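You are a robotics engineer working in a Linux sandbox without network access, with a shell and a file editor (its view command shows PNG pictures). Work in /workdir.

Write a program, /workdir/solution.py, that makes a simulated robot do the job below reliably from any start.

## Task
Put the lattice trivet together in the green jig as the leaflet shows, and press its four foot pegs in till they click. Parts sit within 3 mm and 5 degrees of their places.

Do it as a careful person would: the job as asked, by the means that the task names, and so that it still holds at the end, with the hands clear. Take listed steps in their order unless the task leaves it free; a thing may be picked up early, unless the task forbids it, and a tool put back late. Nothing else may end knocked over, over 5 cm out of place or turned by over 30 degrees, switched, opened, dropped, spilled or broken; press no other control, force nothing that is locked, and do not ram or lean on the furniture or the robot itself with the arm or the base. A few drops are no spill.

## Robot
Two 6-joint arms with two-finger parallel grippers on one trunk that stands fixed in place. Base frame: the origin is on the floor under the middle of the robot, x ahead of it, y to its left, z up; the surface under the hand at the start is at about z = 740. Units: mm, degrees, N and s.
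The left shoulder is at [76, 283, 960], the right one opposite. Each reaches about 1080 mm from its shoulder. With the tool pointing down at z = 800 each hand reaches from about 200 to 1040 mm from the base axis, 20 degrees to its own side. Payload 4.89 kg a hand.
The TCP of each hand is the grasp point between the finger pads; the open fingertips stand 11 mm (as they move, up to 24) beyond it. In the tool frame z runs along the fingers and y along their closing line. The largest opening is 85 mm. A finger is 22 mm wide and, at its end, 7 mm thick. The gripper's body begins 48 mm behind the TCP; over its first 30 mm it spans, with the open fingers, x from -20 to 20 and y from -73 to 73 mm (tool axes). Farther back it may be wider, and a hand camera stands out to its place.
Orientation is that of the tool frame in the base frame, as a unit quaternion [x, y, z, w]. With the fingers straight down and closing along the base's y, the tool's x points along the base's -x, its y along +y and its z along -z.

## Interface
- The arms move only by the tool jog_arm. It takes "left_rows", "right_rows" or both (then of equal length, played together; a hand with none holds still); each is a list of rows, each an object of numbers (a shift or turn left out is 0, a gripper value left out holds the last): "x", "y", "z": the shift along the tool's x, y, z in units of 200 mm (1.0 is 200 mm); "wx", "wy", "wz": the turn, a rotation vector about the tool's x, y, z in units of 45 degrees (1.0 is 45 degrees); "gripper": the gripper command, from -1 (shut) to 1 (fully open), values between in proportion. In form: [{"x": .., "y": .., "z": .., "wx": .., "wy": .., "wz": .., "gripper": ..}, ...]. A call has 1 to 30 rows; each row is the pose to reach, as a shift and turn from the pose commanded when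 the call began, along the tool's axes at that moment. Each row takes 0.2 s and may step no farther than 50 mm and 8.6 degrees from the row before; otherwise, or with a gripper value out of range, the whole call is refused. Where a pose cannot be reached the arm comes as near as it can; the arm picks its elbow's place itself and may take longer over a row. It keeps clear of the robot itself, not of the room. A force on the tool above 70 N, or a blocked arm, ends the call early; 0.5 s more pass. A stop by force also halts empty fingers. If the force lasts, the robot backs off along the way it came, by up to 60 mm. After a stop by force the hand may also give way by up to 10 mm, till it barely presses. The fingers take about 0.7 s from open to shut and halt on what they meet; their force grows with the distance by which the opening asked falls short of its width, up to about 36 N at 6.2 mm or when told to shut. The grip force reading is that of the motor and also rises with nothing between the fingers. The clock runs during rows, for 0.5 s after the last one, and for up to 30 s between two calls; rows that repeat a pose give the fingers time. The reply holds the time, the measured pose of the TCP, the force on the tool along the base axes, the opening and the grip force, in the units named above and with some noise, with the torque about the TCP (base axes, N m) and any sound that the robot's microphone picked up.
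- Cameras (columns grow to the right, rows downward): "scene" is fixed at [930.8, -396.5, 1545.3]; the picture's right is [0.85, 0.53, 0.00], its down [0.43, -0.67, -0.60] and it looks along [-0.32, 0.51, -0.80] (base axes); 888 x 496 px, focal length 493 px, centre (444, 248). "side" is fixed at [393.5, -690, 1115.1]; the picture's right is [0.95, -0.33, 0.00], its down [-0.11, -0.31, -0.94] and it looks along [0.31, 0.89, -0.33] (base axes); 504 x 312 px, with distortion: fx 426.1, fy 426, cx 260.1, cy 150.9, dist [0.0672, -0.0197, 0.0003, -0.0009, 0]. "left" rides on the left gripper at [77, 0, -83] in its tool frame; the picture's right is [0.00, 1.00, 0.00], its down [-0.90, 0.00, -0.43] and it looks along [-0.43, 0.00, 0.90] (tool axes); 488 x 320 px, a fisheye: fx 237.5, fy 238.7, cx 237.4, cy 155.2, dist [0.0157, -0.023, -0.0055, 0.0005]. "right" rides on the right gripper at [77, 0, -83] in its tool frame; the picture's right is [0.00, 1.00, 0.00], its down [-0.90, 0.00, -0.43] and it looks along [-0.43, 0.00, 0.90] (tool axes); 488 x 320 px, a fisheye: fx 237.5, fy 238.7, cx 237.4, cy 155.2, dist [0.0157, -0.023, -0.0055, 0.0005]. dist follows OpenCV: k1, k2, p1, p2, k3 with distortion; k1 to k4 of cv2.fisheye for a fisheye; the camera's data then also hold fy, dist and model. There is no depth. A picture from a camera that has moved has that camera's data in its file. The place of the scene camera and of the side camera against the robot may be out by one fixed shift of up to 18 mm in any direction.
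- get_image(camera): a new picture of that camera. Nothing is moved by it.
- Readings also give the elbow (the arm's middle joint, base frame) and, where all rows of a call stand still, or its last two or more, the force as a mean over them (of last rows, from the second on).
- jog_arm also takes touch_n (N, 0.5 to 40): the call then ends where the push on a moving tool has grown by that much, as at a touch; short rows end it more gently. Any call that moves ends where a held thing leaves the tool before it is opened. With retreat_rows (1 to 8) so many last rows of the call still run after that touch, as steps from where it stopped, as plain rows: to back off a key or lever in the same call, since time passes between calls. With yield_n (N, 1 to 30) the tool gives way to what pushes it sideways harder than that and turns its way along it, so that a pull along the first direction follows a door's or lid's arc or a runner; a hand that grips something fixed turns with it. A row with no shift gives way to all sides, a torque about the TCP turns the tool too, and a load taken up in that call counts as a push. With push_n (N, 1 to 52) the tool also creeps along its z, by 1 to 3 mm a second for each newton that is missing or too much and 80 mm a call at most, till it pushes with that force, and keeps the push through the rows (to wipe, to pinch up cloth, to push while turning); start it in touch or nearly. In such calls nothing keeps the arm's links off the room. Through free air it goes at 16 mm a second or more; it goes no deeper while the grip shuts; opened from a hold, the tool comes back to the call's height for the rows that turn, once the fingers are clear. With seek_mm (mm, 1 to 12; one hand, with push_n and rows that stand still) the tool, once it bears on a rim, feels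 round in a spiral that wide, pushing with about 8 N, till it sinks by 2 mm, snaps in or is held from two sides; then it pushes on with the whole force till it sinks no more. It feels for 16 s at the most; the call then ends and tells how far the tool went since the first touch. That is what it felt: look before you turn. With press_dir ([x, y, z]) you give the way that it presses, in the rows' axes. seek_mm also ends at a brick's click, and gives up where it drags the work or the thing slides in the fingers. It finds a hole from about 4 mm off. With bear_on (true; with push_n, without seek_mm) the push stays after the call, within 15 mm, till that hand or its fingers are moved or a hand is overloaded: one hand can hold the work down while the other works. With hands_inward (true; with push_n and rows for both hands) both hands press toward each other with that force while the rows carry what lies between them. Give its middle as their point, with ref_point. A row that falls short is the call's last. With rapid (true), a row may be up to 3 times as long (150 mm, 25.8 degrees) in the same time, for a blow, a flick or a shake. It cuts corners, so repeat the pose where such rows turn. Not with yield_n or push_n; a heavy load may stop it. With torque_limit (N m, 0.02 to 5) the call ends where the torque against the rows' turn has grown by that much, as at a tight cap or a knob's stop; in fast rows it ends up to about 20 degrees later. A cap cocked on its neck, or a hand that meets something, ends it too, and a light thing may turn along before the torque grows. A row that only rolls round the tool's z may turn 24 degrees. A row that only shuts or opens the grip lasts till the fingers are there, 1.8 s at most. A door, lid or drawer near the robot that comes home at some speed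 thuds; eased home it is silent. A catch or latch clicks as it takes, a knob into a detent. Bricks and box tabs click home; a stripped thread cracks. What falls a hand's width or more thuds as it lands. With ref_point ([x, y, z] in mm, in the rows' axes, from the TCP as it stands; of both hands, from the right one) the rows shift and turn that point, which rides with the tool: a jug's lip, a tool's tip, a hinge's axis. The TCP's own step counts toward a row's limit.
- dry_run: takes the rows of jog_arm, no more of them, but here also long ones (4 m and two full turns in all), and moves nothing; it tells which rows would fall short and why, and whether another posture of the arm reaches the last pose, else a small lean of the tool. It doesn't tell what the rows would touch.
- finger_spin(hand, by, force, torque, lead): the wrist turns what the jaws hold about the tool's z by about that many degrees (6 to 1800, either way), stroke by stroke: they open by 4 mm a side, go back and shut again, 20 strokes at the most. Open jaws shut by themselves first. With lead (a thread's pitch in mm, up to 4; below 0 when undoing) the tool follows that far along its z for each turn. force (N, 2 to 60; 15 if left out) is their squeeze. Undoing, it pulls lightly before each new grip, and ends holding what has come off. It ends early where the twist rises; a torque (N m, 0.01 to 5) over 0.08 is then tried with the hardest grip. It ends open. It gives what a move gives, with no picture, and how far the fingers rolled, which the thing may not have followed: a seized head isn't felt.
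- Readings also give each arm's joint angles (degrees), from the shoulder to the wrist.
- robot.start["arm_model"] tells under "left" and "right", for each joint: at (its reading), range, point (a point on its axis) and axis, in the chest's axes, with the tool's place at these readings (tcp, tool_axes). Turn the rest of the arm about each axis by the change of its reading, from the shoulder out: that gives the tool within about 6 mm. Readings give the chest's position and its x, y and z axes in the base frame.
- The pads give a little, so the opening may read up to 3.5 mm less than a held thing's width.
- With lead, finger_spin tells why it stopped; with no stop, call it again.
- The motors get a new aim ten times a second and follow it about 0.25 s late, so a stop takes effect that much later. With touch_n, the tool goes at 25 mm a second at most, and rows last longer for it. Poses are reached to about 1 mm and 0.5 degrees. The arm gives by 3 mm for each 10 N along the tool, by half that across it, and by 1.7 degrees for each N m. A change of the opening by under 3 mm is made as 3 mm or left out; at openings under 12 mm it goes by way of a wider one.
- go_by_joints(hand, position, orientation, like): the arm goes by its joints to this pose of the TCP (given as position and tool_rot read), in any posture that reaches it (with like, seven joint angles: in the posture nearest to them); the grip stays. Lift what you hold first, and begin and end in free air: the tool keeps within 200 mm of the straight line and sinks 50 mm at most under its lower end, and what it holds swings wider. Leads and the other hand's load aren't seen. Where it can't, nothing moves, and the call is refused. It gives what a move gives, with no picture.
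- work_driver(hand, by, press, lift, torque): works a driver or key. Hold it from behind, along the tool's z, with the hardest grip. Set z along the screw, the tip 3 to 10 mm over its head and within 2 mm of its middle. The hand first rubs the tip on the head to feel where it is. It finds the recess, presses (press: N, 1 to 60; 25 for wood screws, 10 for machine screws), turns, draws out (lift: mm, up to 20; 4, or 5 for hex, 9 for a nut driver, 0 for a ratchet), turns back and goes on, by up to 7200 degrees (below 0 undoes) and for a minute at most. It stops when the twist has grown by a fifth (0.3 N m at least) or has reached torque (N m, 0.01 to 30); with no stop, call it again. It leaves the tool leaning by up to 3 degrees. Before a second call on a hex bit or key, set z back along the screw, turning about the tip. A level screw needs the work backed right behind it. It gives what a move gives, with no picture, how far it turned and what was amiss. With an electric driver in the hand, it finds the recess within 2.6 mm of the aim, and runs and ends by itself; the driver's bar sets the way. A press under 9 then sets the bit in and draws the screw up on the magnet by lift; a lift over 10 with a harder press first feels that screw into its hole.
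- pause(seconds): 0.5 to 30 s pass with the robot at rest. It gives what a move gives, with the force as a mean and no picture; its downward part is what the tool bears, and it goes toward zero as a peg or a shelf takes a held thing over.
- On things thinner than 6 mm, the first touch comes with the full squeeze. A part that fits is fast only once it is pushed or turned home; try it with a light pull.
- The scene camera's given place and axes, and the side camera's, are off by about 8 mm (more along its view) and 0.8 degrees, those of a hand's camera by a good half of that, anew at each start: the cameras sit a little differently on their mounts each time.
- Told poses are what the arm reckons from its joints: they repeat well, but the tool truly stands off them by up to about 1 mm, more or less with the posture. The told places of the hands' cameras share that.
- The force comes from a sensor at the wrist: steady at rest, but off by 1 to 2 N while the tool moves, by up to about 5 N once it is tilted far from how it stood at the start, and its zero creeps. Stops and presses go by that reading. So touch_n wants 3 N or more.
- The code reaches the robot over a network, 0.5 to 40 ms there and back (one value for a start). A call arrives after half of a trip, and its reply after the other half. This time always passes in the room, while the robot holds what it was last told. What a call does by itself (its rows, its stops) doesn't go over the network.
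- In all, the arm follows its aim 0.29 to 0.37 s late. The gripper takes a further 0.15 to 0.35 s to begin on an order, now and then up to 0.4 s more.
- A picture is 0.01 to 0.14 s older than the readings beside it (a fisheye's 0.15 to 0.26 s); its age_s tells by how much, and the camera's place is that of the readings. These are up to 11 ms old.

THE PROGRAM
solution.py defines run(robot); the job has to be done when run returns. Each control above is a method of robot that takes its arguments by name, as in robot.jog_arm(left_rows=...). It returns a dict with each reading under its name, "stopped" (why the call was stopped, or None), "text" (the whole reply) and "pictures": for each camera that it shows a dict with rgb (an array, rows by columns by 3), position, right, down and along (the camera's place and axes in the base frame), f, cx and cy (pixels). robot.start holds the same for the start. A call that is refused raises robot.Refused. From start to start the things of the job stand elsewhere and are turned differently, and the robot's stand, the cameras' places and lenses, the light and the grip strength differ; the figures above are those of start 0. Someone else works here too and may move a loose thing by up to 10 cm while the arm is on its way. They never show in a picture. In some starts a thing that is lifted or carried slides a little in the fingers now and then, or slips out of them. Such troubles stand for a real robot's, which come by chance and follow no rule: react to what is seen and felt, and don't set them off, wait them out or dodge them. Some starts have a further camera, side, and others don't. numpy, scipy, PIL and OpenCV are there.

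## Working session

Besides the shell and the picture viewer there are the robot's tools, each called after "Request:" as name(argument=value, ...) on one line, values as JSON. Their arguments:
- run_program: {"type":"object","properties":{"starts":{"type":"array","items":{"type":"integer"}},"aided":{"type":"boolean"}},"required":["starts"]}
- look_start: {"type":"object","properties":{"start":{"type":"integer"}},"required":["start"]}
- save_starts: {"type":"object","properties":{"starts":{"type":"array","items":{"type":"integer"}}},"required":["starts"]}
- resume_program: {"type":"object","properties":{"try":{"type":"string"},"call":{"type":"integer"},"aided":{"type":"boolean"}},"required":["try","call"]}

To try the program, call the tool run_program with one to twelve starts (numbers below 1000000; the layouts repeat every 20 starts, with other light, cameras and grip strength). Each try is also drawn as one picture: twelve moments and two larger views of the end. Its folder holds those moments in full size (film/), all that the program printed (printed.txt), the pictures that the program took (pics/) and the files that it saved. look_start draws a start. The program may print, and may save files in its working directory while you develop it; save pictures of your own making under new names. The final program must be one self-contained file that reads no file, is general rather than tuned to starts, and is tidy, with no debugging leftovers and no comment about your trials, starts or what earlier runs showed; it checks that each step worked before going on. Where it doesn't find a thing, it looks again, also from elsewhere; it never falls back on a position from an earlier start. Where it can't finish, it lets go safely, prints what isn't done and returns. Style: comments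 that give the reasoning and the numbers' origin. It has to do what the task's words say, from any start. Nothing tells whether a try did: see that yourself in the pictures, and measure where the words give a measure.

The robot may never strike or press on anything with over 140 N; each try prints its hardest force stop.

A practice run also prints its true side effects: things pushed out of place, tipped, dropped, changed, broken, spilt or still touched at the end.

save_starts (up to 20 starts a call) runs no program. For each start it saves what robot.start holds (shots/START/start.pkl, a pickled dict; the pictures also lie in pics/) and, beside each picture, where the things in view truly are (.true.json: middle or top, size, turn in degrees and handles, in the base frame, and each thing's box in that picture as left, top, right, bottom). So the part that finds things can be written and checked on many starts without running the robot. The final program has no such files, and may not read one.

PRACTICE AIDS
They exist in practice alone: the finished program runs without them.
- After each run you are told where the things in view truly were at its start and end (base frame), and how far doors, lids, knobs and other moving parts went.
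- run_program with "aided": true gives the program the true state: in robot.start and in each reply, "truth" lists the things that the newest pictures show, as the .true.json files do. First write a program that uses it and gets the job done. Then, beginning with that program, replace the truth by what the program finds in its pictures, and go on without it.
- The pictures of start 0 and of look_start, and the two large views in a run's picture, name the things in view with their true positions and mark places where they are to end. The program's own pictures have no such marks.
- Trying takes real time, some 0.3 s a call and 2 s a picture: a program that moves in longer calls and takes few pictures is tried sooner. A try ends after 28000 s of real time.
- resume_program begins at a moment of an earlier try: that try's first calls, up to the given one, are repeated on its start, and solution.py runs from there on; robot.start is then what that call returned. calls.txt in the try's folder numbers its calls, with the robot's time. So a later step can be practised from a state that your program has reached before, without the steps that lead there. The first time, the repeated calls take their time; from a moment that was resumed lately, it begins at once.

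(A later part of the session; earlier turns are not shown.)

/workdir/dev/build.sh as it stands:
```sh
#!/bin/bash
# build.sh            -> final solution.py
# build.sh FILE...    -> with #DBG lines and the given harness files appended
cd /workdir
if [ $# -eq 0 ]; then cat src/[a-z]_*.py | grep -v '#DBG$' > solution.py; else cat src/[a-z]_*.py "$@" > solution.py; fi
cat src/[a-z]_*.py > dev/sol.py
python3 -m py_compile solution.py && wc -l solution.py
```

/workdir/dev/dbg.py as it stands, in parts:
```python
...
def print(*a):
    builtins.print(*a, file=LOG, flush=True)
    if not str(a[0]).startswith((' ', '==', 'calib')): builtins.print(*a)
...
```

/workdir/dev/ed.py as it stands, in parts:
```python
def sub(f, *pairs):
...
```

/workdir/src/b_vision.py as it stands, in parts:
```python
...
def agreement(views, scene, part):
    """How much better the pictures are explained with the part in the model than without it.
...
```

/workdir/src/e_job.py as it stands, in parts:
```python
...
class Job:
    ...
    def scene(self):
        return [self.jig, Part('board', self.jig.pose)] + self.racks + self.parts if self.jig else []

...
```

```bash
cd /workdir; sed -n 1,330p src/e_job.py
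```

```text
# ------------------------------------------------------------------- the job

class GiveUp(Exception):
    """The job can't be finished."""


# How far above its seat each kind of part first meets the rim of its place.
ENTRY = {'walnut': GROOVE_DEPTH, 'maple': HEIGHT, 'peg': STEM_LENGTH}
CATCH = 6           # a peg stops up to so far above its seat, on its catch or on the lower slat
DRILLED = 0.06      # hole contrast: a plain slat shows none, a drilled one 0.12 and more
SEATED = 2.2        # a part reads within 1 mm of its seat, and one on a rim 3.5 mm or more above it
SPARE_TRIES = 24    # two for each step


class Job:
    def __init__(self, robot):
        self.robot = robot
        self.arms = [Arm(robot, 'left'), Arm(robot, 'right')]
        self.arm = None                 # the one at work; the other is parked
        self.jig = None
        self.parts, self.racks = [], []
        self.in_work = None             # the part whose step is under way
        self.last_seen = None           # where that one was, after its step failed
        self.only_pressed = False       # that step had left the part lying and only pressed it

    def run(self):
        self.find_jig()
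        for arm in sorted(self.arms, key=lambda arm: arm is not self.arm):
            self.calibrate(arm)
            self.take_stock()
        inspected = False
        for _ in range(len(STEPS) + SPARE_TRIES):
            try:
                if self.in_work:
                    self.start_over()
                for stuff in ENTRY:
                    while self.missing(stuff):
                        self.search(stuff, self.jig.pose.p if self.last_seen is None else self.last_seen)
                if self.to_do():
                    self.install(*self.to_do()[0])
                elif inspected:
                    return
                else:
                    inspected = True
                    self.inspect()
            except Trouble as trouble:
                print(f'{trouble}; trying again')
        raise GiveUp('too many tries failed')

    # ---- the model

    def scene(self):
        return [self.jig, Part('board', self.jig.pose)] + self.racks + self.parts if self.jig else []

    def seated(self, stuff=None):
        return [part for part in self.parts if part.place and stuff in (None, part.stuff)]

    def loose(self, stuff):
        return [part for part in self.parts if not part.place and part.stuff == stuff]

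    def missing(self, stuff):
        return 4 - sum(part.stuff == stuff for part in self.parts)

    def to_do(self):
        filled = [part.place for part in self.seated()]
        return [step for step in STEPS if step[2] not in filled]

    def board(self):
        return self.arm.level - JIG_HEIGHT

    def planner(self, part):
        return Planner(self.jig, self.scene(), part)

    def move_jig(self, pose):
        self.jig.pose = pose
        for part in self.seated():
            part.pose = pose @ part.place

    def look(self):
        """A picture from the working hand, its colours balanced on the bare board."""
        arm, view = self.arm, self.arm.look()
        if self.jig:
            side = np.arange(120, BOARD_Y[1], 10)
            board = grid(range(-100, 190, 10), np.r_[-side, side], [-JIG_HEIGHT])
            uv = view.project(self.jig.pose(board))[None]
            free = usable(view, draw(view, [])[2]).astype(np.float32)
            colours = sample(view.rgb, uv)[sample(free, uv, outside=0) > 0.9]
            if len(colours) > 150:
                arm.gain = COLOURS['board'][0] / np.maximum(np.median(colours, axis=0), 10)
        view.rgb = view.rgb * arm.gain.astype(np.float32)
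        return view

    # ---- moving the empty hand

    def travel(self, goal, gap):
        """Go to a pose over the top of everything on the board."""
        arm = self.arm
        safe = (self.jig.pose.p[2] if self.jig else TABLE + 50) + 80
        over = [pose.raised(max(safe - pose.p[2], 0)) for pose in (arm.aim, goal)]
        if arm.aim.p[2] < safe - 1 and abs(gap - arm.gap) > 3:
            arm.go(over[0], settle=0)       # the fingers change only in free air
        arm.go(*over, goal, gap=gap, settle=2)

    def park(self, arm):
        """Draw an arm back to its own side, where the other can't meet it."""
        spot = Pose((450, 400 * arm.sign, TABLE + 240), attitude())
        if np.linalg.norm(arm.aim.p - spot.p) > 10:
            arm.go(arm.aim.raised(max(TABLE + 150 - arm.aim.p[2], 0)), spot)

    def use(self, arm):
        if arm is not self.arm:
            for other in self.arms:
                if other is not arm:
                    self.park(other)
            self.arm = arm

    def nearest_first(self, *points):
        """The arms, by their distance from these points. A change of arms counts as 60 mm."""
        def distance(arm):
            far = np.linalg.norm(np.array(points)[:, :2] - arm.pivots[0, :2], axis=1).max()
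            return far + 60 * (arm is not self.arm)
        return sorted(self.arms, key=distance)

    def view_of(self, point, height, yaw=0, lean=0):
        """Look at a point from the working hand, leaning more if it is far. None if out of reach."""
        floor = self.jig and Floor(self.jig, self.scene())
        for more in (0, 15, 30):
            R = attitude(yaw * (1 - more / 45), lean + more)
            eye, along = self.arm.camera.p, self.arm.camera.R[:, 2]
            goal = Pose(point - R @ (eye + along * (height - eye[2]) / along[2]), R)
            clear = not floor or floor.allows(goal) and floor.clearance(goal(hand_points(85))) > 20
            if clear and self.arm.reaches(goal):
                self.travel(goal, gap=85)
                return self.look()
        return None

    def views_of(self, point, height, sides=(-110, 0, 110)):
        """Views of a point from different sides, for its height to show."""
        self.use(self.nearest_first(point)[0])
        views = [self.view_of(point, height, yaw, 10) for yaw in sides]
        return [view for view in views if view]

    def sweep(self, points, first):
        """Views from high over these points, those near `first` first."""
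        for point in sorted(points, key=lambda point: np.linalg.norm(point - first)):
            self.use(self.nearest_first(point)[0])
            view = self.view_of(point, 210)
            if view:
                yield point, view

    # ---- finding the jig

    def find_jig(self):
        level = TABLE + BOARD_HEIGHT + JIG_HEIGHT
        middle = np.array([650, 0, level])                  # of the arms' reach
        first = [(middle, [View(picture) for picture in self.robot.start['pictures'].values()])]
        table = grid((450, 620, 790), (-450, -225, 0, 225, 450), [level])
        later = ((point, [view]) for point, view in self.sweep(table, middle))
        for point, views in itertools.chain(first, later):
            for _, pose in spots(views, [], 'jig', [level], point[:2], (450, 650))[:2]:
                self.use(self.nearest_first(pose.p)[0])
                view = self.view_of(pose.p, 150)
                for _, pose in spots([view], [], 'jig', [level], pose.p[:2], (220, 220))[:1] if view else ():
                    pose = self.locate(view, pose)
                    if pose:
                        self.jig = Part('jig', pose.levelled(pose.p[2]))
                        return
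        raise GiveUp('the green jig was not found')

    @staticmethod
    def locate(view, guess):
        """The empty jig's pose by one view, or None. A raw camera may put it 20 mm off the guess."""
        results = []
        for shift in sorted(grid((0, -12, 12), (0, -12, 12), [0]), key=np.linalg.norm):
            jig = Part('jig', Pose(guess.p + shift, guess.R))
            results.append((fit([view], [], jig, (20, 20, 20, 3, 3, 5), (12, 6, 4, 2)), jig.pose))
            if results[-1][0] > 0.8:
                break
        support, pose = max(results, key=lambda result: result[0])
        print('      locate', len(results), '%.2f' % support)  #DBG
        return pose if support > 0.5 else None

    def calibrate(self, arm):
        """Find how the camera sits on the hand, from five views of the empty jig.

        Its told pose is off by some 5 mm and 0.5 degrees. Turned and leaned views
        agree on the jig's place only with that error taken out.
        """
        self.use(arm)
        jig, sights = self.jig, []
        for height, yaw, lean in ((110, 0, 0), (70, 80, 0), (70, -80, 0), (70, 0, 22), (80, 0, -15),
                                  (100, 50, 15), (100, -50, 15), (120, 110, 0), (120, -110, 0)):
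            view = len(sights) < 5 and self.view_of(jig.pose.p, height, yaw, lean)
            seen = view and self.locate(view, jig.pose)
            if seen:
                sights.append((view.pose, view.pose.inv() @ seen))
        if len(sights) < 4:
            raise GiveUp(f'the {arm.side} camera does not show the jig clearly')
        corners = grid(both(70), both(70), [0])

        def misses(x):
            true = Pose(x[6:9], turn(z=x[9]))(corners)
            apart = [(told.nudged(x[:6]) @ seen)(corners) - true for told, seen in sights]
            return np.r_[np.ravel(apart), x[:3] / 30, x[3:6] / 5]       # the error is small

        x = least_squares(misses, np.r_[np.zeros(6), jig.pose.p, jig.pose.yaw()], loss='soft_l1', f_scale=0.3).x
        arm.camera, arm.level = arm.camera.nudged(x[:6]), x[8]
        jig.pose = Pose(x[6:9], turn(z=x[9]))
        print('calib', arm.side, x, len(sights), 'rms %.2f' % np.sqrt(np.mean(misses(x) ** 2)))  #DBG

    def check_jig(self, views):
        """Fit the jig, with what is seated in it. It shifts in its battens, and the board is loose."""
        level = self.jig.pose.levelled(self.arm.level)

        def fits(guess, sigma, reaches):
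            self.move_jig(guess)
            support = fit(views, self.scene(), self.jig, sigma, reaches, riders=self.seated())
            print('      jig', (level.inv() @ self.jig.pose).vector(), '%.2f' % support)  #DBG
            return support > 0.45

        if fits(level, (3, 3, 1, 0.3, 0.3, 1), (4, 2)):
            return
        found = spots(views, [], 'jig', [level.p[2]], level.p[:2], (250, 250))[:1]
        if not any(fits(guess, (20, 20, 1, 0.3, 0.3, 5), (16, 8, 4, 2))
                   for guess in [level] + [pose for _, pose in found]):
            self.move_jig(level)
            raise Trouble('the jig does not show where it was')
        moved = self.jig.pose.levelled(level.p[2]) @ level.inv()
        if np.linalg.norm(self.jig.pose.p - level.p) > 4:       # beyond its play: the board moved
            for part in self.racks + self.parts:
                if not part.place:
                    part.pose = moved @ part.pose

    def check_seated(self, views):
        """What is seated but doesn't show in its place counts as loose, and its step is done anew."""
        for part in self.seated():
            shown, drawn = agreement(views, self.scene(), part)
            drawn > 100 and shown < 0.1 * drawn and print('      seated?', part.name, part.place.p[:2], '%.0f of %.0f' % (shown, drawn))  #DBG
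            if drawn > 100 and shown < -0.1 * drawn:
                part.place = None
                raise Trouble(f'a {part.name} does not show in its place')

    def inspect(self):
        views = self.views_of(self.jig.pose.p, 130)
        self.check_jig(views)
        self.check_seated(views)

    # ---- finding the parts

    def identify(self, views, stuff, top, jumbled):
        """Add the part whose top is seen about there to the model. A jumbled one may lie any way."""
        part, floor = Part(stuff, top), Floor(self.jig, self.scene())
        if stuff == 'peg':
            guesses, sigma = [(1, top.raised(-HEAD_HEIGHT / 2))], (5, 5, 5, 15, 15, 0)
            if jumbled:
                guesses += [(1, top.raised(-3).turned(x=180))] + [
                    (1, top.raised(-3).turned(z=heading).turned(x=tilt))
                    for tilt in (90, 50, 120) for heading in range(0, 360, 30)]
        else:
            # A slat seldom turns right over, so that needs the better fit.
            guesses, sigma = [(1 - abs(roll) / 1500, top.raised(-HEIGHT / 2).turned(x=roll))
                              for roll in range(-180, 180, 45 if jumbled else 90)], (8, 6, 6, 15, 5, 4)
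            if jumbled:
                guesses += [(weight, floor.bear(part, pose)) for weight, pose in guesses]
        support = fit_best(views, self.scene(), part, guesses, sigma, (10, 5, 2) if jumbled else (6, 3, 2))
        shown, drawn = agreement(views, self.scene(), part)
        print('    identify', stuff, '%.2f' % support, '%.0f/%.0f' % (shown, drawn), self.say(part, views), 'roll %.0f' % roll_of(part.pose), stuff != 'peg' and hole_contrast(views, self.scene(), part))  #DBG
        if support < 0.35 or shown < 0.15 * drawn:
            return
        self.parts.append(part)
        self.square_up(part, floor)
        self.judge_holes(views, part, 0.3 if jumbled else 1)

    def judge_holes(self, views, part, weight):
        """Add what the views show of a slat's holes. Of each wood, the likeliest two are drilled."""
        if part.stuff == 'peg':
            return
        contrast = hole_contrast(views, self.scene(), part)
        if contrast is not None:
            part.holes_seen += weight * np.clip(contrast / DRILLED - 1, -1, 1)
        slats = [slat for slat in self.parts if slat.stuff == part.stuff]
        for rank, slat in enumerate(sorted(slats, key=lambda slat: -slat.holes_seen)):
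            slat.drilled = rank < 2

    def square_up(self, part, floor):
        """What stands nearly upright in the rack, or lies nearly flat, does so exactly."""
        pose, ground = part.pose, floor(part.pose.p) + self.board() - floor.board
        height, tilt = pose.p[2] - ground, tilt_of(pose)
        if ground > self.board() + 1:
            return
        if part.stuff != 'peg':
            if tilt < 15 and abs(pose.R[2, 0]) < 0.02 and abs(height - HEIGHT / 2) < 3:
                part.pose = pose.levelled(ground + HEIGHT / 2)
        elif tilt < 20 and abs(height - RACKED) < 4:
            part.pose = pose.levelled(ground + RACKED)
            self.racks.append(Part('rack', Pose((*pose.p[:2], ground + RACK_HEIGHT), self.jig.pose.R)))
        elif abs(tilt - 90) < 12 and abs(height - HEAD) < 3:
            heading = np.degrees(np.arctan2(pose.R[1, 2], pose.R[0, 2]))
            part.pose = Pose((*pose.p[:2], ground + HEAD), turn(z=heading) @ turn(y=90))

    def take_stock(self):
        """Find the parts on the working arm's half of the board."""
        side = self.arm.sign
        views = [self.view_of(self.jig.pose((x, side * y, 0)), 150) for x, y in ((-10, 245), (120, 260), (160, 80))]
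        views = [view for view in views if view]
        middle = self.jig.pose((np.mean(BOARD_X), side * BOARD_Y[1] / 2, 0))[:2]
        for stuff, height in (('walnut', HEIGHT), ('maple', HEIGHT), ('peg', RACKED + HEAD_HEIGHT / 2)):
            for score, top in spots(views, self.scene(), stuff, [self.board() + height], middle, (260, 260)):
                x, y, _ = self.jig.pose.inv()(top.p)
                if score > 0.4 and BOARD_X[0] < x < BOARD_X[1] and side * y > 0 and self.missing(stuff):
                    self.identify(views, stuff, top, jumbled=False)

    def search(self, stuff, near):
        """Find a part that the model lacks: round `near` first, then all over the board."""
        levels = self.board() + np.arange(-7, 56, 6.2)
        lacking, floor = self.missing(stuff), Floor(self.jig, self.scene())
        # A part may be moved by 100 mm. Farther off the board lie other people's wooden things.
        lo, hi = np.transpose([BOARD_X, BOARD_Y]) + [[-100], [100]]

        def candidates(views, point, half):
            found = spots(views, self.scene(), stuff, levels, point[:2], (half, half), floor) if views else []
            print('    spots', [('%.2f' % s, np.round(self.jig.pose.inv()(p.p))) for s, p in found[:4]])  #DBG
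            # A peg's spot scores 1/3 where it is merely hidden.
            return [top for score, top in found[:3] if score > (0.36 if stuff == 'peg' else 0.25)
                    and np.all(np.abs(2 * self.jig.pose.inv()(top.p)[:2] - lo - hi) < hi - lo)]

        board = self.jig.pose(grid((-70, 130), (-330, -110, 110, 330), [0]))
        later = (top.p for point, view in self.sweep(board, near) for top in candidates([view], point, 250))
```

```bash
cd /workdir; sed -n 330,640p src/e_job.py; cat dev/dbg.py; cat dev/log.sh; cat dev/ed.py
```

```text
        later = (top.p for point, view in self.sweep(board, near) for top in candidates([view], point, 250))
        for point in itertools.chain([np.r_[near[:2], self.arm.level]], later):
            views = self.views_of(point, 130)
            for top in candidates(views, point, 200):
                if stuff == 'peg' or np.linalg.norm(top.p[:2] - point[:2]) > 50:
                    closer = self.views_of(top.p, 70 if stuff == 'peg' else 130)
                    for top in candidates(closer, top.p, 40)[:1]:
                        self.identify(closer, stuff, top, jumbled=True)
                else:
                    self.identify(views, stuff, top, jumbled=True)
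                if self.missing(stuff) < lacking:
                    return
        raise GiveUp(f'a {stuff} part was not found')

    # ---- handling a part

    def pick(self, part, place):
        """Look at the part from just short of the grasp, and take it."""
        for _ in range(3):
            plan = self.planner(part).grasp(self.nearest_first(part.pose.p, self.jig.pose(place.p)), place)
            if plan is None:
                raise Trouble(f'the {part.name} lies where no hand can take it')
            arm, grasp, opening = plan
            self.use(arm)
            self.travel((part.pose @ grasp).nudged((0, 0, -35, 0, 0, 0)), gap=opening)
            # One view says little of height and tilt, so only the place and heading are fitted.
            views, before = [self.look()], part.pose
            support = fit(views, self.scene(), part, (6, 6, 0, 0, 0, 3), (10, 4, 2), axes=np.eye(3))
            print('    pick', arm.side, angles_of((part.pose @ grasp).R), grasp.p, opening, 'moved', (before.inv() @ part.pose).vector(), '%.2f' % support, self.say(part, views))  #DBG
            if support < 0.4:
                part.pose = before
                raise Trouble(f'the {part.name} is not where it was')
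            if np.linalg.norm(part.pose.p - before.p) < 6:
                break
        askew, drilled = tilt_of(part.pose) > 2, part.drilled
        self.judge_holes(views, part, 0.3 if askew else 2)
        if part.drilled != drilled:
            raise Trouble(f'seen from close by, that one is a {part.name}')
        tool = part.pose @ grasp
        arm.go(tool.nudged((0, 0, -24, 0, 0, 0)), step=8)
        if arm.feel(tool, 8, step=4):
            raise Trouble(f'the fingers met something beside the {part.name}')
        arm.grip(0)
        if arm.gap < STEM:
            raise Trouble(f'the fingers missed the {part.name}')
        arm.load, arm.gripped = part, arm.gap
        arm.held = in_jaws(part, arm.pose.inv() @ part.pose)
        up = arm.pose.R[2]
        arm.plumb = turn(y=np.degrees(np.arctan2(up[0], up[2])))
        print('    grip %.1f' % arm.gap, arm.held.p, 'force', arm.reply[arm.side + '_gripper_force'])  #DBG
        if askew:                           # the jaws may have turned it another way than reckoned
            arm.go(arm.aim.raised(25), step=8, settle=2)
            self.check_load(self.look(), in_doubt=True)

    def carry(self, goal):
        """Lift the load straight up, then take it along a low route at 75 mm/s."""
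        arm = self.arm
        path = self.planner(arm.load).route(arm, goal)
        if path is None:
            raise Trouble(f'there is no way to carry the {arm.load.name}')
        rows = path[:1]
        for pose, following in zip(path, path[1:]):
            step = (rows[-1].inv() @ following).vector()
            if np.linalg.norm(step[:3]) > 15 or np.linalg.norm(step[3:]) > 6:
                rows.append(pose)
        print('    route', [np.round(self.jig.pose.inv()(p(arm.held.p))) for p in path[::15]])  #DBG
        arm.go(*rows, path[-1], goal, step=15, settle=2)

    def check_load(self, view, in_doubt):
        """Measure how the part sits in the fingers.

        The grasp tells its depth and swing better than one picture does. So they are
        fitted only in doubt, and changed only where that explains the picture clearly better.
        """
        arm, part = self.arm, self.arm.load
        scene, peg = self.scene(), part.stuff == 'peg'
        grasped, reaches = arm.pose @ arm.held, (4, 2) if peg else (8, 4, 2)
        axes = arm.pose.R @ arm.plumb       # y across the jaws, z upright when the part was taken
        best = 0.25, grasped                # with less support than that, the picture says nothing

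        def consider(shifts, sigma, margin):
            nonlocal best
            guesses = [(1 - 0.004 * np.abs(v).sum(), Pose(grasped.p + axes @ v[:3], turn(*axes @ v[3:]) @ grasped.R))
                       for v in shifts]
            support = fit_best([view], scene, part, guesses, sigma, reaches, axes=axes)
            print('      load', len(shifts), (part.pose.p - grasped.p) @ axes, turn_of(part.pose.R @ grasped.R.T) @ axes, '%.2f' % support, self.say(part, [view]), 'gap', arm.gap)  #DBG
            if support > best[0] + margin:
                best = support, part.pose

        consider(np.zeros((1, 6)), (3, 1, 0, 0.3, 0, 0.5), 0)
        # A peg is dark in the hand's shadow, so little of its outline may show even where all is well.
        if in_doubt or best[0] < 0.4 and not peg:
            consider(np.zeros((1, 6)), (3, 1, 2, 0.5, 5, 0.5), 0.06)
            if best[0] < 0.4:
                rolls = [0] if peg else (0, -25, 25)
                consider(grid((0, -6, 6), [0], (0, -5), rolls, (0, -8, 8, -20, 20), [0]),
                         (4, 1, 3, 10 * (not peg), 6, 1), 0.1)
        part.pose = best[1]
        if part.pose is grasped and not peg:
            raise Trouble(f'the {part.name} does not sit in the fingers as it should')
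        arm.held = arm.pose.inv() @ part.pose

    def mates(self, part, place):
        """The seated slats that this part has to fit."""
        if part.stuff == 'peg':
            return [mate for mate in self.seated('maple') if mate.place.p[1] == place.p[1]]
        return self.seated('walnut') if part.stuff == 'maple' else []

    def sight(self, place, in_doubt=False):
        """The tool pose that seats the held part, by a picture of both it and its place."""
        arm, part, view = self.arm, self.arm.load, self.look()
        self.check_jig([view])
        self.check_load(view, in_doubt)
        self.check_seated([view])
        # What is seated has 0.5 mm of play, so aim midway between where the mates really are.
        shifts = []
        for mate in self.mates(part, place):
            fit([view], self.scene(), mate, (0.5, 0.5, 0.1, 0.1, 0.1, 0.2), (3, 2))
            shifts.append((self.jig.pose.inv() @ mate.pose @ mate.place.inv())(place.p) - place.p)
        if shifts:
            place = Pose(place.p + (np.max(shifts, 0) + np.min(shifts, 0)) * (0.5, 0.5, 0), place.R)
        tool = self.planner(part).way_in(arm, arm.held, place, allowed=max(ENTRY[part.stuff] - 5, 3))
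        if tool is None:
            raise Trouble(f'the {part.name} has slid too far in the fingers')
        return tool

    def seat(self, place):
        """Lower the held part into its place. Where it stops on a rim, feel round, then look again."""
        arm, part = self.arm, self.arm.load
        entry = ENTRY[part.stuff]
        home = CATCH * (part.stuff == 'peg') + 1.5
        tool = self.sight(place)
        # The same picture would err the same way, so later tries step 1 mm to each side.
        for attempt, offset in enumerate(((0, 0), (0, 0), (1, 0), (-1, 0), (0, 1), (0, -1))):
            arm.go(tool.raised(entry + 6), step=5, settle=2)
            tool = self.sight(place, in_doubt=attempt > 0)
            tool = Pose(tool.p + (*offset, 0), tool.R)
            arm.go(tool.raised(entry + 4), step=3)
            arm.feel(tool.raised(-3), 6)
            t1 = arm.pose.p[2] - tool.p[2]  #DBG
            for force, wiggle in ((6, 0), (5, 2.5), (5, 2.5)):
                arm.bear(force, wiggle)
                left = arm.pose.p[2] - tool.p[2]
                print('    touch', attempt, wiggle, '%.1f %.1f' % (t1, left), (arm.pose.p - tool.p)[:2], arm.heard)  #DBG
                if left < home:
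                    return
            # It is in, too, if the hand has landed first. And a part may have slid 3 mm down the
            # fingers: if it stops that high once more, the press will tell.
            landing = -self.planner(part).hand_clearance(tool, arm.gap)
            if left < landing + 1.5 or attempt and left < home + 2.5:
                return
            if left > entry + 1:            # it bears on the rim, which tells how low it hangs
                arm.held = arm.pose.inv() @ (arm.pose @ arm.held).raised(entry - left)
                tool = tool.raised(left - entry)
            arm.go(arm.aim.raised(tool.p[2] + entry + 6 - arm.aim.p[2]), step=5, settle=0)
        for mate in self.mates(part, place):    # the fault may be theirs: check them anew
            mate.place = None
        raise Trouble(f'the {part.name} does not go in')

    def release(self, opening=RELEASED):
        """Ease off, open, and draw back along the fingers."""
        arm = self.arm
        arm.go(Pose((*arm.aim.p[:2], arm.pose.p[2] + 0.5), arm.aim.R), touching=True)
        if arm.load:
            arm.load.pose, arm.load = arm.pose @ arm.held, None
        arm.grip(opening)
        arm.go(arm.aim.nudged((0, 0, -30, 0, 0, 0)), step=10)

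    def put_down(self):
        """Lay the held part on the board, to take it anew."""
        arm, part = self.arm, self.arm.load
        part.pose = arm.pose @ arm.held
        tool = self.planner(part).rest(arm, arm.held)
        if tool is None:
            tool = arm.aim                  # lower it where it is
        else:
            self.carry(tool.raised(CLEARANCE))
        print('    put down', angles_of(tool.R), np.round(self.jig.pose.inv()(tool(arm.held.p))))  #DBG
        arm.feel(tool.raised(-60), 4, step=2.5)
        self.release(width_of(part, arm.held) + 18)

    def press(self, point, heading, force, wiggle=0):
        """Press on a point with the shut fingertips. Gives how far above it they stop."""
        arm = self.arm
        yaw = min(heading + np.array([-180, 0, 180]), key=lambda yaw: abs(yaw - angles_of(arm.aim.R)[0] / 2))
        for lean in (0, 10, 20):
            tips = hand_points(0) @ attitude(yaw, lean).T
            tool = Pose(point - tips[tips[:, 2] < tips[:, 2].min() + 1].mean(0), attitude(yaw, lean))
            if arm.reaches(tool):
                break
        high = max(arm.aim.p[2] - tool.p[2], 20)
        arm.go(arm.aim.raised(tool.p[2] + high - arm.aim.p[2]), tool.raised(high), tool.raised(ENTRY['peg']), gap=0, step=25, settle=1)
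        touched = arm.feel(tool.raised(-4), 6, step=4)
        if touched and arm.pose.p[2] - tool.p[2] < 13:      # what stands higher isn't started
            arm.bear(force, wiggle)
        left = arm.pose.p[2] - tool.p[2]
        print('    press %.1f' % left, arm.gap, arm.reply[arm.side + '_contact_force'], arm.reply['stopped'])  #DBG
        arm.go(tool.raised(20), step=10, settle=0)
        return left

    def press_slat(self, pose):
        """Press a slat down on both sides of its middle. Gives how far it stands proud."""
        for force, wiggle in ((8, 0), (8, 2.5), (20, 0)):
            proud = [self.press(pose((x, 0, HEIGHT / 2)), pose.yaw(), force, wiggle) for x in both(46)]
            # The fingers give by 0.07 mm for each N.
            proud = max(np.add(proud, 0.07 * force), key=abs)
            if not SEATED < proud < 12:
                break
        return proud

    def press_peg(self, peg, place):
        """Press a peg till it clicks, which takes 15 to 20 N. Gives how far it stands proud."""
        arm, top = self.arm, (self.jig.pose @ place)((0, 0, HEAD_HEIGHT / 2))
        for force, wiggle in ((28, 0), (20, 2), (40, 0)):
            proud = self.press(top, 0, force, wiggle) + 0.07 * force
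            if arm.clicked or not -SEATED < proud < 13:
                break
        if arm.clicked or abs(proud) > SEATED:
            return proud
        # No click was heard, yet it feels home: a picture has to say so too.
        arm.go(arm.aim, gap=RELEASED + 20, settle=2)
        views = [self.look()]
        self.check_jig(views)
        pose = self.jig.pose @ place
        guesses = [(1, pose.raised(dz)) for dz in (0, 4, 8)]
        support = fit_best(views, self.scene(), peg, guesses, (0.5, 0.5, 2, 1, 1, 0), (4, 2))
        print('    peg after', peg.pose.p - pose.p, '%.2f' % support, self.say(peg, views))  #DBG
        return max(proud, peg.pose.p[2] - pose.p[2])

    def is_started(self, part, place):
        """Whether a part lies so well on its place that a press may bring it home."""
        off = (self.jig.pose @ place).inv() @ part.pose
        if part.stuff == 'peg':
            return np.hypot(*off((0, 0, -STEM_LENGTH))[:2]) < 4 and tilt_of(off) < 15 and off.p[2] < 14
        return np.hypot(*off.p[:2]) < 2.5 and abs(wrap(off.yaw(), 180)) < 1.5 and tilt_of(off) < 8 and off.p[2] < 4

    def bring(self, part, place):
        """Take a loose part and put it into its place."""
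        self.pick(part, place)
        tool = self.planner(part).way_in(self.arm, self.arm.held, place)
        if tool is None:
            raise Trouble(f'the {part.name} has to be laid down and taken anew')
        self.carry(tool.raised(ENTRY[part.stuff] + CLEARANCE))
        self.seat(place)
        self.release()

    def install(self, stuff, drilled, place):
        """One step of the leaflet, with the nearest part of that kind, or one that lies on others."""
        goal = self.jig.pose(place.p)
        part = self.in_work = min((part for part in self.loose(stuff) if part.drilled == drilled),
                                  key=lambda part: np.linalg.norm(part.pose.p - goal) - 30 * part.pose.p[2])
        print('==', part.name, place.p[:2], 'time', self.arm.reply['time'])  #DBG
        for arm in self.arms:
            arm.clicked = False
        self.only_pressed = not self.only_pressed and self.is_started(part, place)
        if self.only_pressed:
            self.use(self.nearest_first(goal)[0])
        else:
            self.bring(part, place)
        proud = self.press_peg(part, place) if stuff == 'peg' else self.press_slat(self.jig.pose @ place)
        if abs(proud) > SEATED:
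            raise Trouble(f'the {part.name} is {proud:.0f} mm off its seat')
        part.place, part.pose = place, self.jig.pose @ place
        part.holes_seen = np.inf if drilled else -np.inf
        self.in_work, self.only_pressed = None, False

    def start_over(self):
        """After a failed step: empty the hand, and forget where the part lies, to look for it anew."""
        self.free_hand()
        self.last_seen = self.in_work.pose.p
        self.parts.remove(self.in_work)
        self.in_work = None
        self.check_jig(self.views_of(self.jig.pose.p, 130, sides=[0]))

    def free_hand(self):
        arm = self.arm
        try:
            if arm.load:
                self.put_down()
        except Trouble as trouble:
            print(trouble)
        if arm.load or STEM < arm.gap < RELEASED - 3:
            self.release()
        arm.go(arm.aim.nudged((0, 0, -30, 0, 0, 0)), step=10, settle=0)

    def withdraw(self):
        """Lay down whatever is held, and take both hands clear."""
        for arm in sorted(self.arms, key=lambda arm: arm is not self.arm):
            try:
                if arm is self.arm:
                    self.free_hand()
                self.park(arm)
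            except Trouble as trouble:
                print(trouble)


def run(robot):
    job = Job(robot)
    try:
        job.run()
    except (GiveUp, Trouble) as reason:
        print(f'Stopped: {reason}')
    finally:
        job.withdraw()
    for stuff, drilled, place in job.to_do():
        print(f'Not done: the {name_of(stuff, drilled)} at {place.p[:2].tolist()} in the jig')
    if not job.to_do():
        print('The trivet is together and its four pegs are home.')


import pickle, builtins
np.set_printoptions(precision=1, suppress=True, linewidth=200)
def pack(v):
    p = dict(v.picture); p['rgb'] = cv2.imencode('.png', np.asarray(p['rgb'], np.uint8))[1]
    return dict(pic=p, pose=(v.pose.p, v.pose.R), hand=(v.hand[0].pose.p, v.hand[0].pose.R), gap=v.gap, truth=v.truth, gain=v.rgb.mean((0, 1)) / np.asarray(v.picture['rgb']).mean((0, 1)))
def say(self, part, views):
    c = [t for v in views for t in (v.truth or []) if part.stuff in t['name']]
    me = part.pose.p - (part.pose.R[:, 2] * 8 if part.stuff == 'peg' else 0)
    out = '@%s tilt %.0f' % (np.round(self.jig.pose.inv()(me)), tilt_of(part.pose))
    if c:
        t = min(c, key=lambda t: np.linalg.norm(t['centre'] - me))
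        out += ' err %s tt %s' % (me - t['centre'], t.get('tilt'))
    return out
Job.say = say
LOG = open('log.txt', 'w'); VIEWS = []
def print(*a):
    builtins.print(*a, file=LOG, flush=True)
    if not str(a[0]).startswith((' ', '==', 'calib')): builtins.print(*a)
_look = Job.look
def look(self):
    v = _look(self); a = self.arm
    VIEWS.append(dict(view=pack(v), side=a.side, level=getattr(a, 'level', None), load=self.parts.index(a.load) if a.load else None, held=a.load and (a.held.p, a.held.R),
                      scene=[(p.stuff, p.drilled, p.pose.p, p.pose.R, p.place and (p.place.p, p.place.R)) for p in self.scene()]))
    print('        [view %d]' % (len(VIEWS) - 1))
    return v
Job.look = look
_run = run
def run(robot):
    try: _run(robot)
    finally: pickle.dump(VIEWS, open('views.pkl', 'wb'))
#!/bin/bash
# log.sh RUN_START from-pattern
sed -n "/$2/,\$p" /workdir/runs/$1*/log.txt | cut -c1-${W:-190} | awk '/\[view/{v=$2; next} {print v, $0}' | sed 's/array//g; s/  */ /g; s/\[ /[/g'
def sub(f, *pairs):
    f='/workdir/src/'+f; s=open(f).read()
    for a,b in zip(pairs[::2],pairs[1::2]):
        if isinstance(a,tuple):
            assert s.count(a[0])==1,(f,a,s.count(a[0])); i=s.index(a[0]); j=s.index(a[1],i) if a[1] else len(s); s=s[:i]+b+s[j:]
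        else:
            assert s.count(a)==1,(f,a,s.count(a)); s=s.replace(a,b)
    open(f,'w').write(s)
```

```bash
cd /workdir/dev; python3 - <<'E'
from ed import sub
sub('e_job.py',
"        if support < 0.35 or shown < 0.15 * drawn:\n", "        if support < (0.25 if stuff == 'peg' else 0.35) or shown < 0.15 * drawn:\n",
"""            print('    pick', arm.side,""", """            shown, drawn = agreement(views, self.scene(), part)
            print('    pick', '%.0f/%.0f' % (shown, drawn), arm.side,""",
"""            if support < 0.4:
                part.pose = before""", """            if shown <= (0.15 if support < 0.4 else -0.1) * drawn:
                part.pose = before""")
E
cd /workdir; grep -h 'press' runs/011_start*/log.txt | head -40; dev/build.sh dev/dbg.py
```

```text
    press -0.5 0.0 [-1.7, 1.4, 9.0] None
    press -0.5 0.0 [-2.0, 0.4, 9.4] None
    press -0.6 0.0 [-2.2, 2.1, 9.6] None
    press -0.7 0.0 [-2.1, 0.6, 8.0] None
    press -1.0 0.0 [-1.8, 1.0, 7.7] None
    press -0.6 0.0 [-1.8, 0.1, 7.3] None
    press -0.6 0.0 [-1.7, 2.3, 9.0] None
    press -0.7 0.0 [-2.7, 0.7, 7.6] None
    press -0.7 0.0 [-2.3, 1.4, 8.3] None
    press -0.4 0.0 [-2.9, 1.1, 9.6] None
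    press -0.8 0.0 [-2.6, 0.9, 9.5] None
    press -0.4 0.0 [-2.4, 0.9, 9.0] None
    press 0.0 0.0 [-0.8, -1.0, 7.5] None
    press -0.2 0.0 [-1.4, -0.5, 8.1] None
    press -0.2 0.0 [-1.1, -0.9, 8.9] None
    press -0.3 0.0 [-1.9, -1.3, 9.8] None
    press -0.4 0.0 [-0.6, -0.9, 7.6] None
    press -0.4 0.0 [-1.5, -0.7, 8.5] None
    press 8.8 0.0 [-1.7, 6.0, 22.5] None
    press 7.2 0.0 [-5.3, 6.9, 19.8] None
    press 5.6 0.0 [-7.6, 8.4, 27.7] None
    press -0.5 0.0 [-1.4, 1.4, 10.0] None
    press -0.6 0.0 [-1.3, 0.2, 7.4] None
    press -0.2 0.0 [-1.8, 1.7, 8.9] None
    press -0.5 0.0 [-2.6, 0.4, 9.6] None
    press -0.2 0.0 [-2.4, 2.3, 9.6] None
    press -0.6 0.0 [-1.8, 0.8, 9.6] None
    press -0.3 0.0 [-1.3, 1.4, 8.0] None
    press -0.6 0.0 [-2.0, 0.7, 9.7] None
    press -0.6 0.0 [-0.9, 0.5, 7.3] None
    press -0.2 0.0 [-1.4, -0.3, 8.3] None
    press -0.1 0.0 [-1.3, 0.0, 7.6] None
    press -0.6 0.0 [-1.3, 1.0, 8.3] None
    press -0.0 0.0 [-0.9, 0.3, 8.6] None
    press -0.4 0.0 [-1.8, 0.4, 8.0] None
    press -0.6 0.0 [-1.1, -0.1, 7.9] None
    press -0.8 0.0 [-1.2, 0.6, 8.5] None
    press -1.4 0.0 [-3.3, -0.7, 17.4] None
    press -1.3 0.0 [-1.6, -0.3, 17.1] None
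    press -2.3 0.0 [-4.5, 1.9, 15.8] None
1655 solution.py
```

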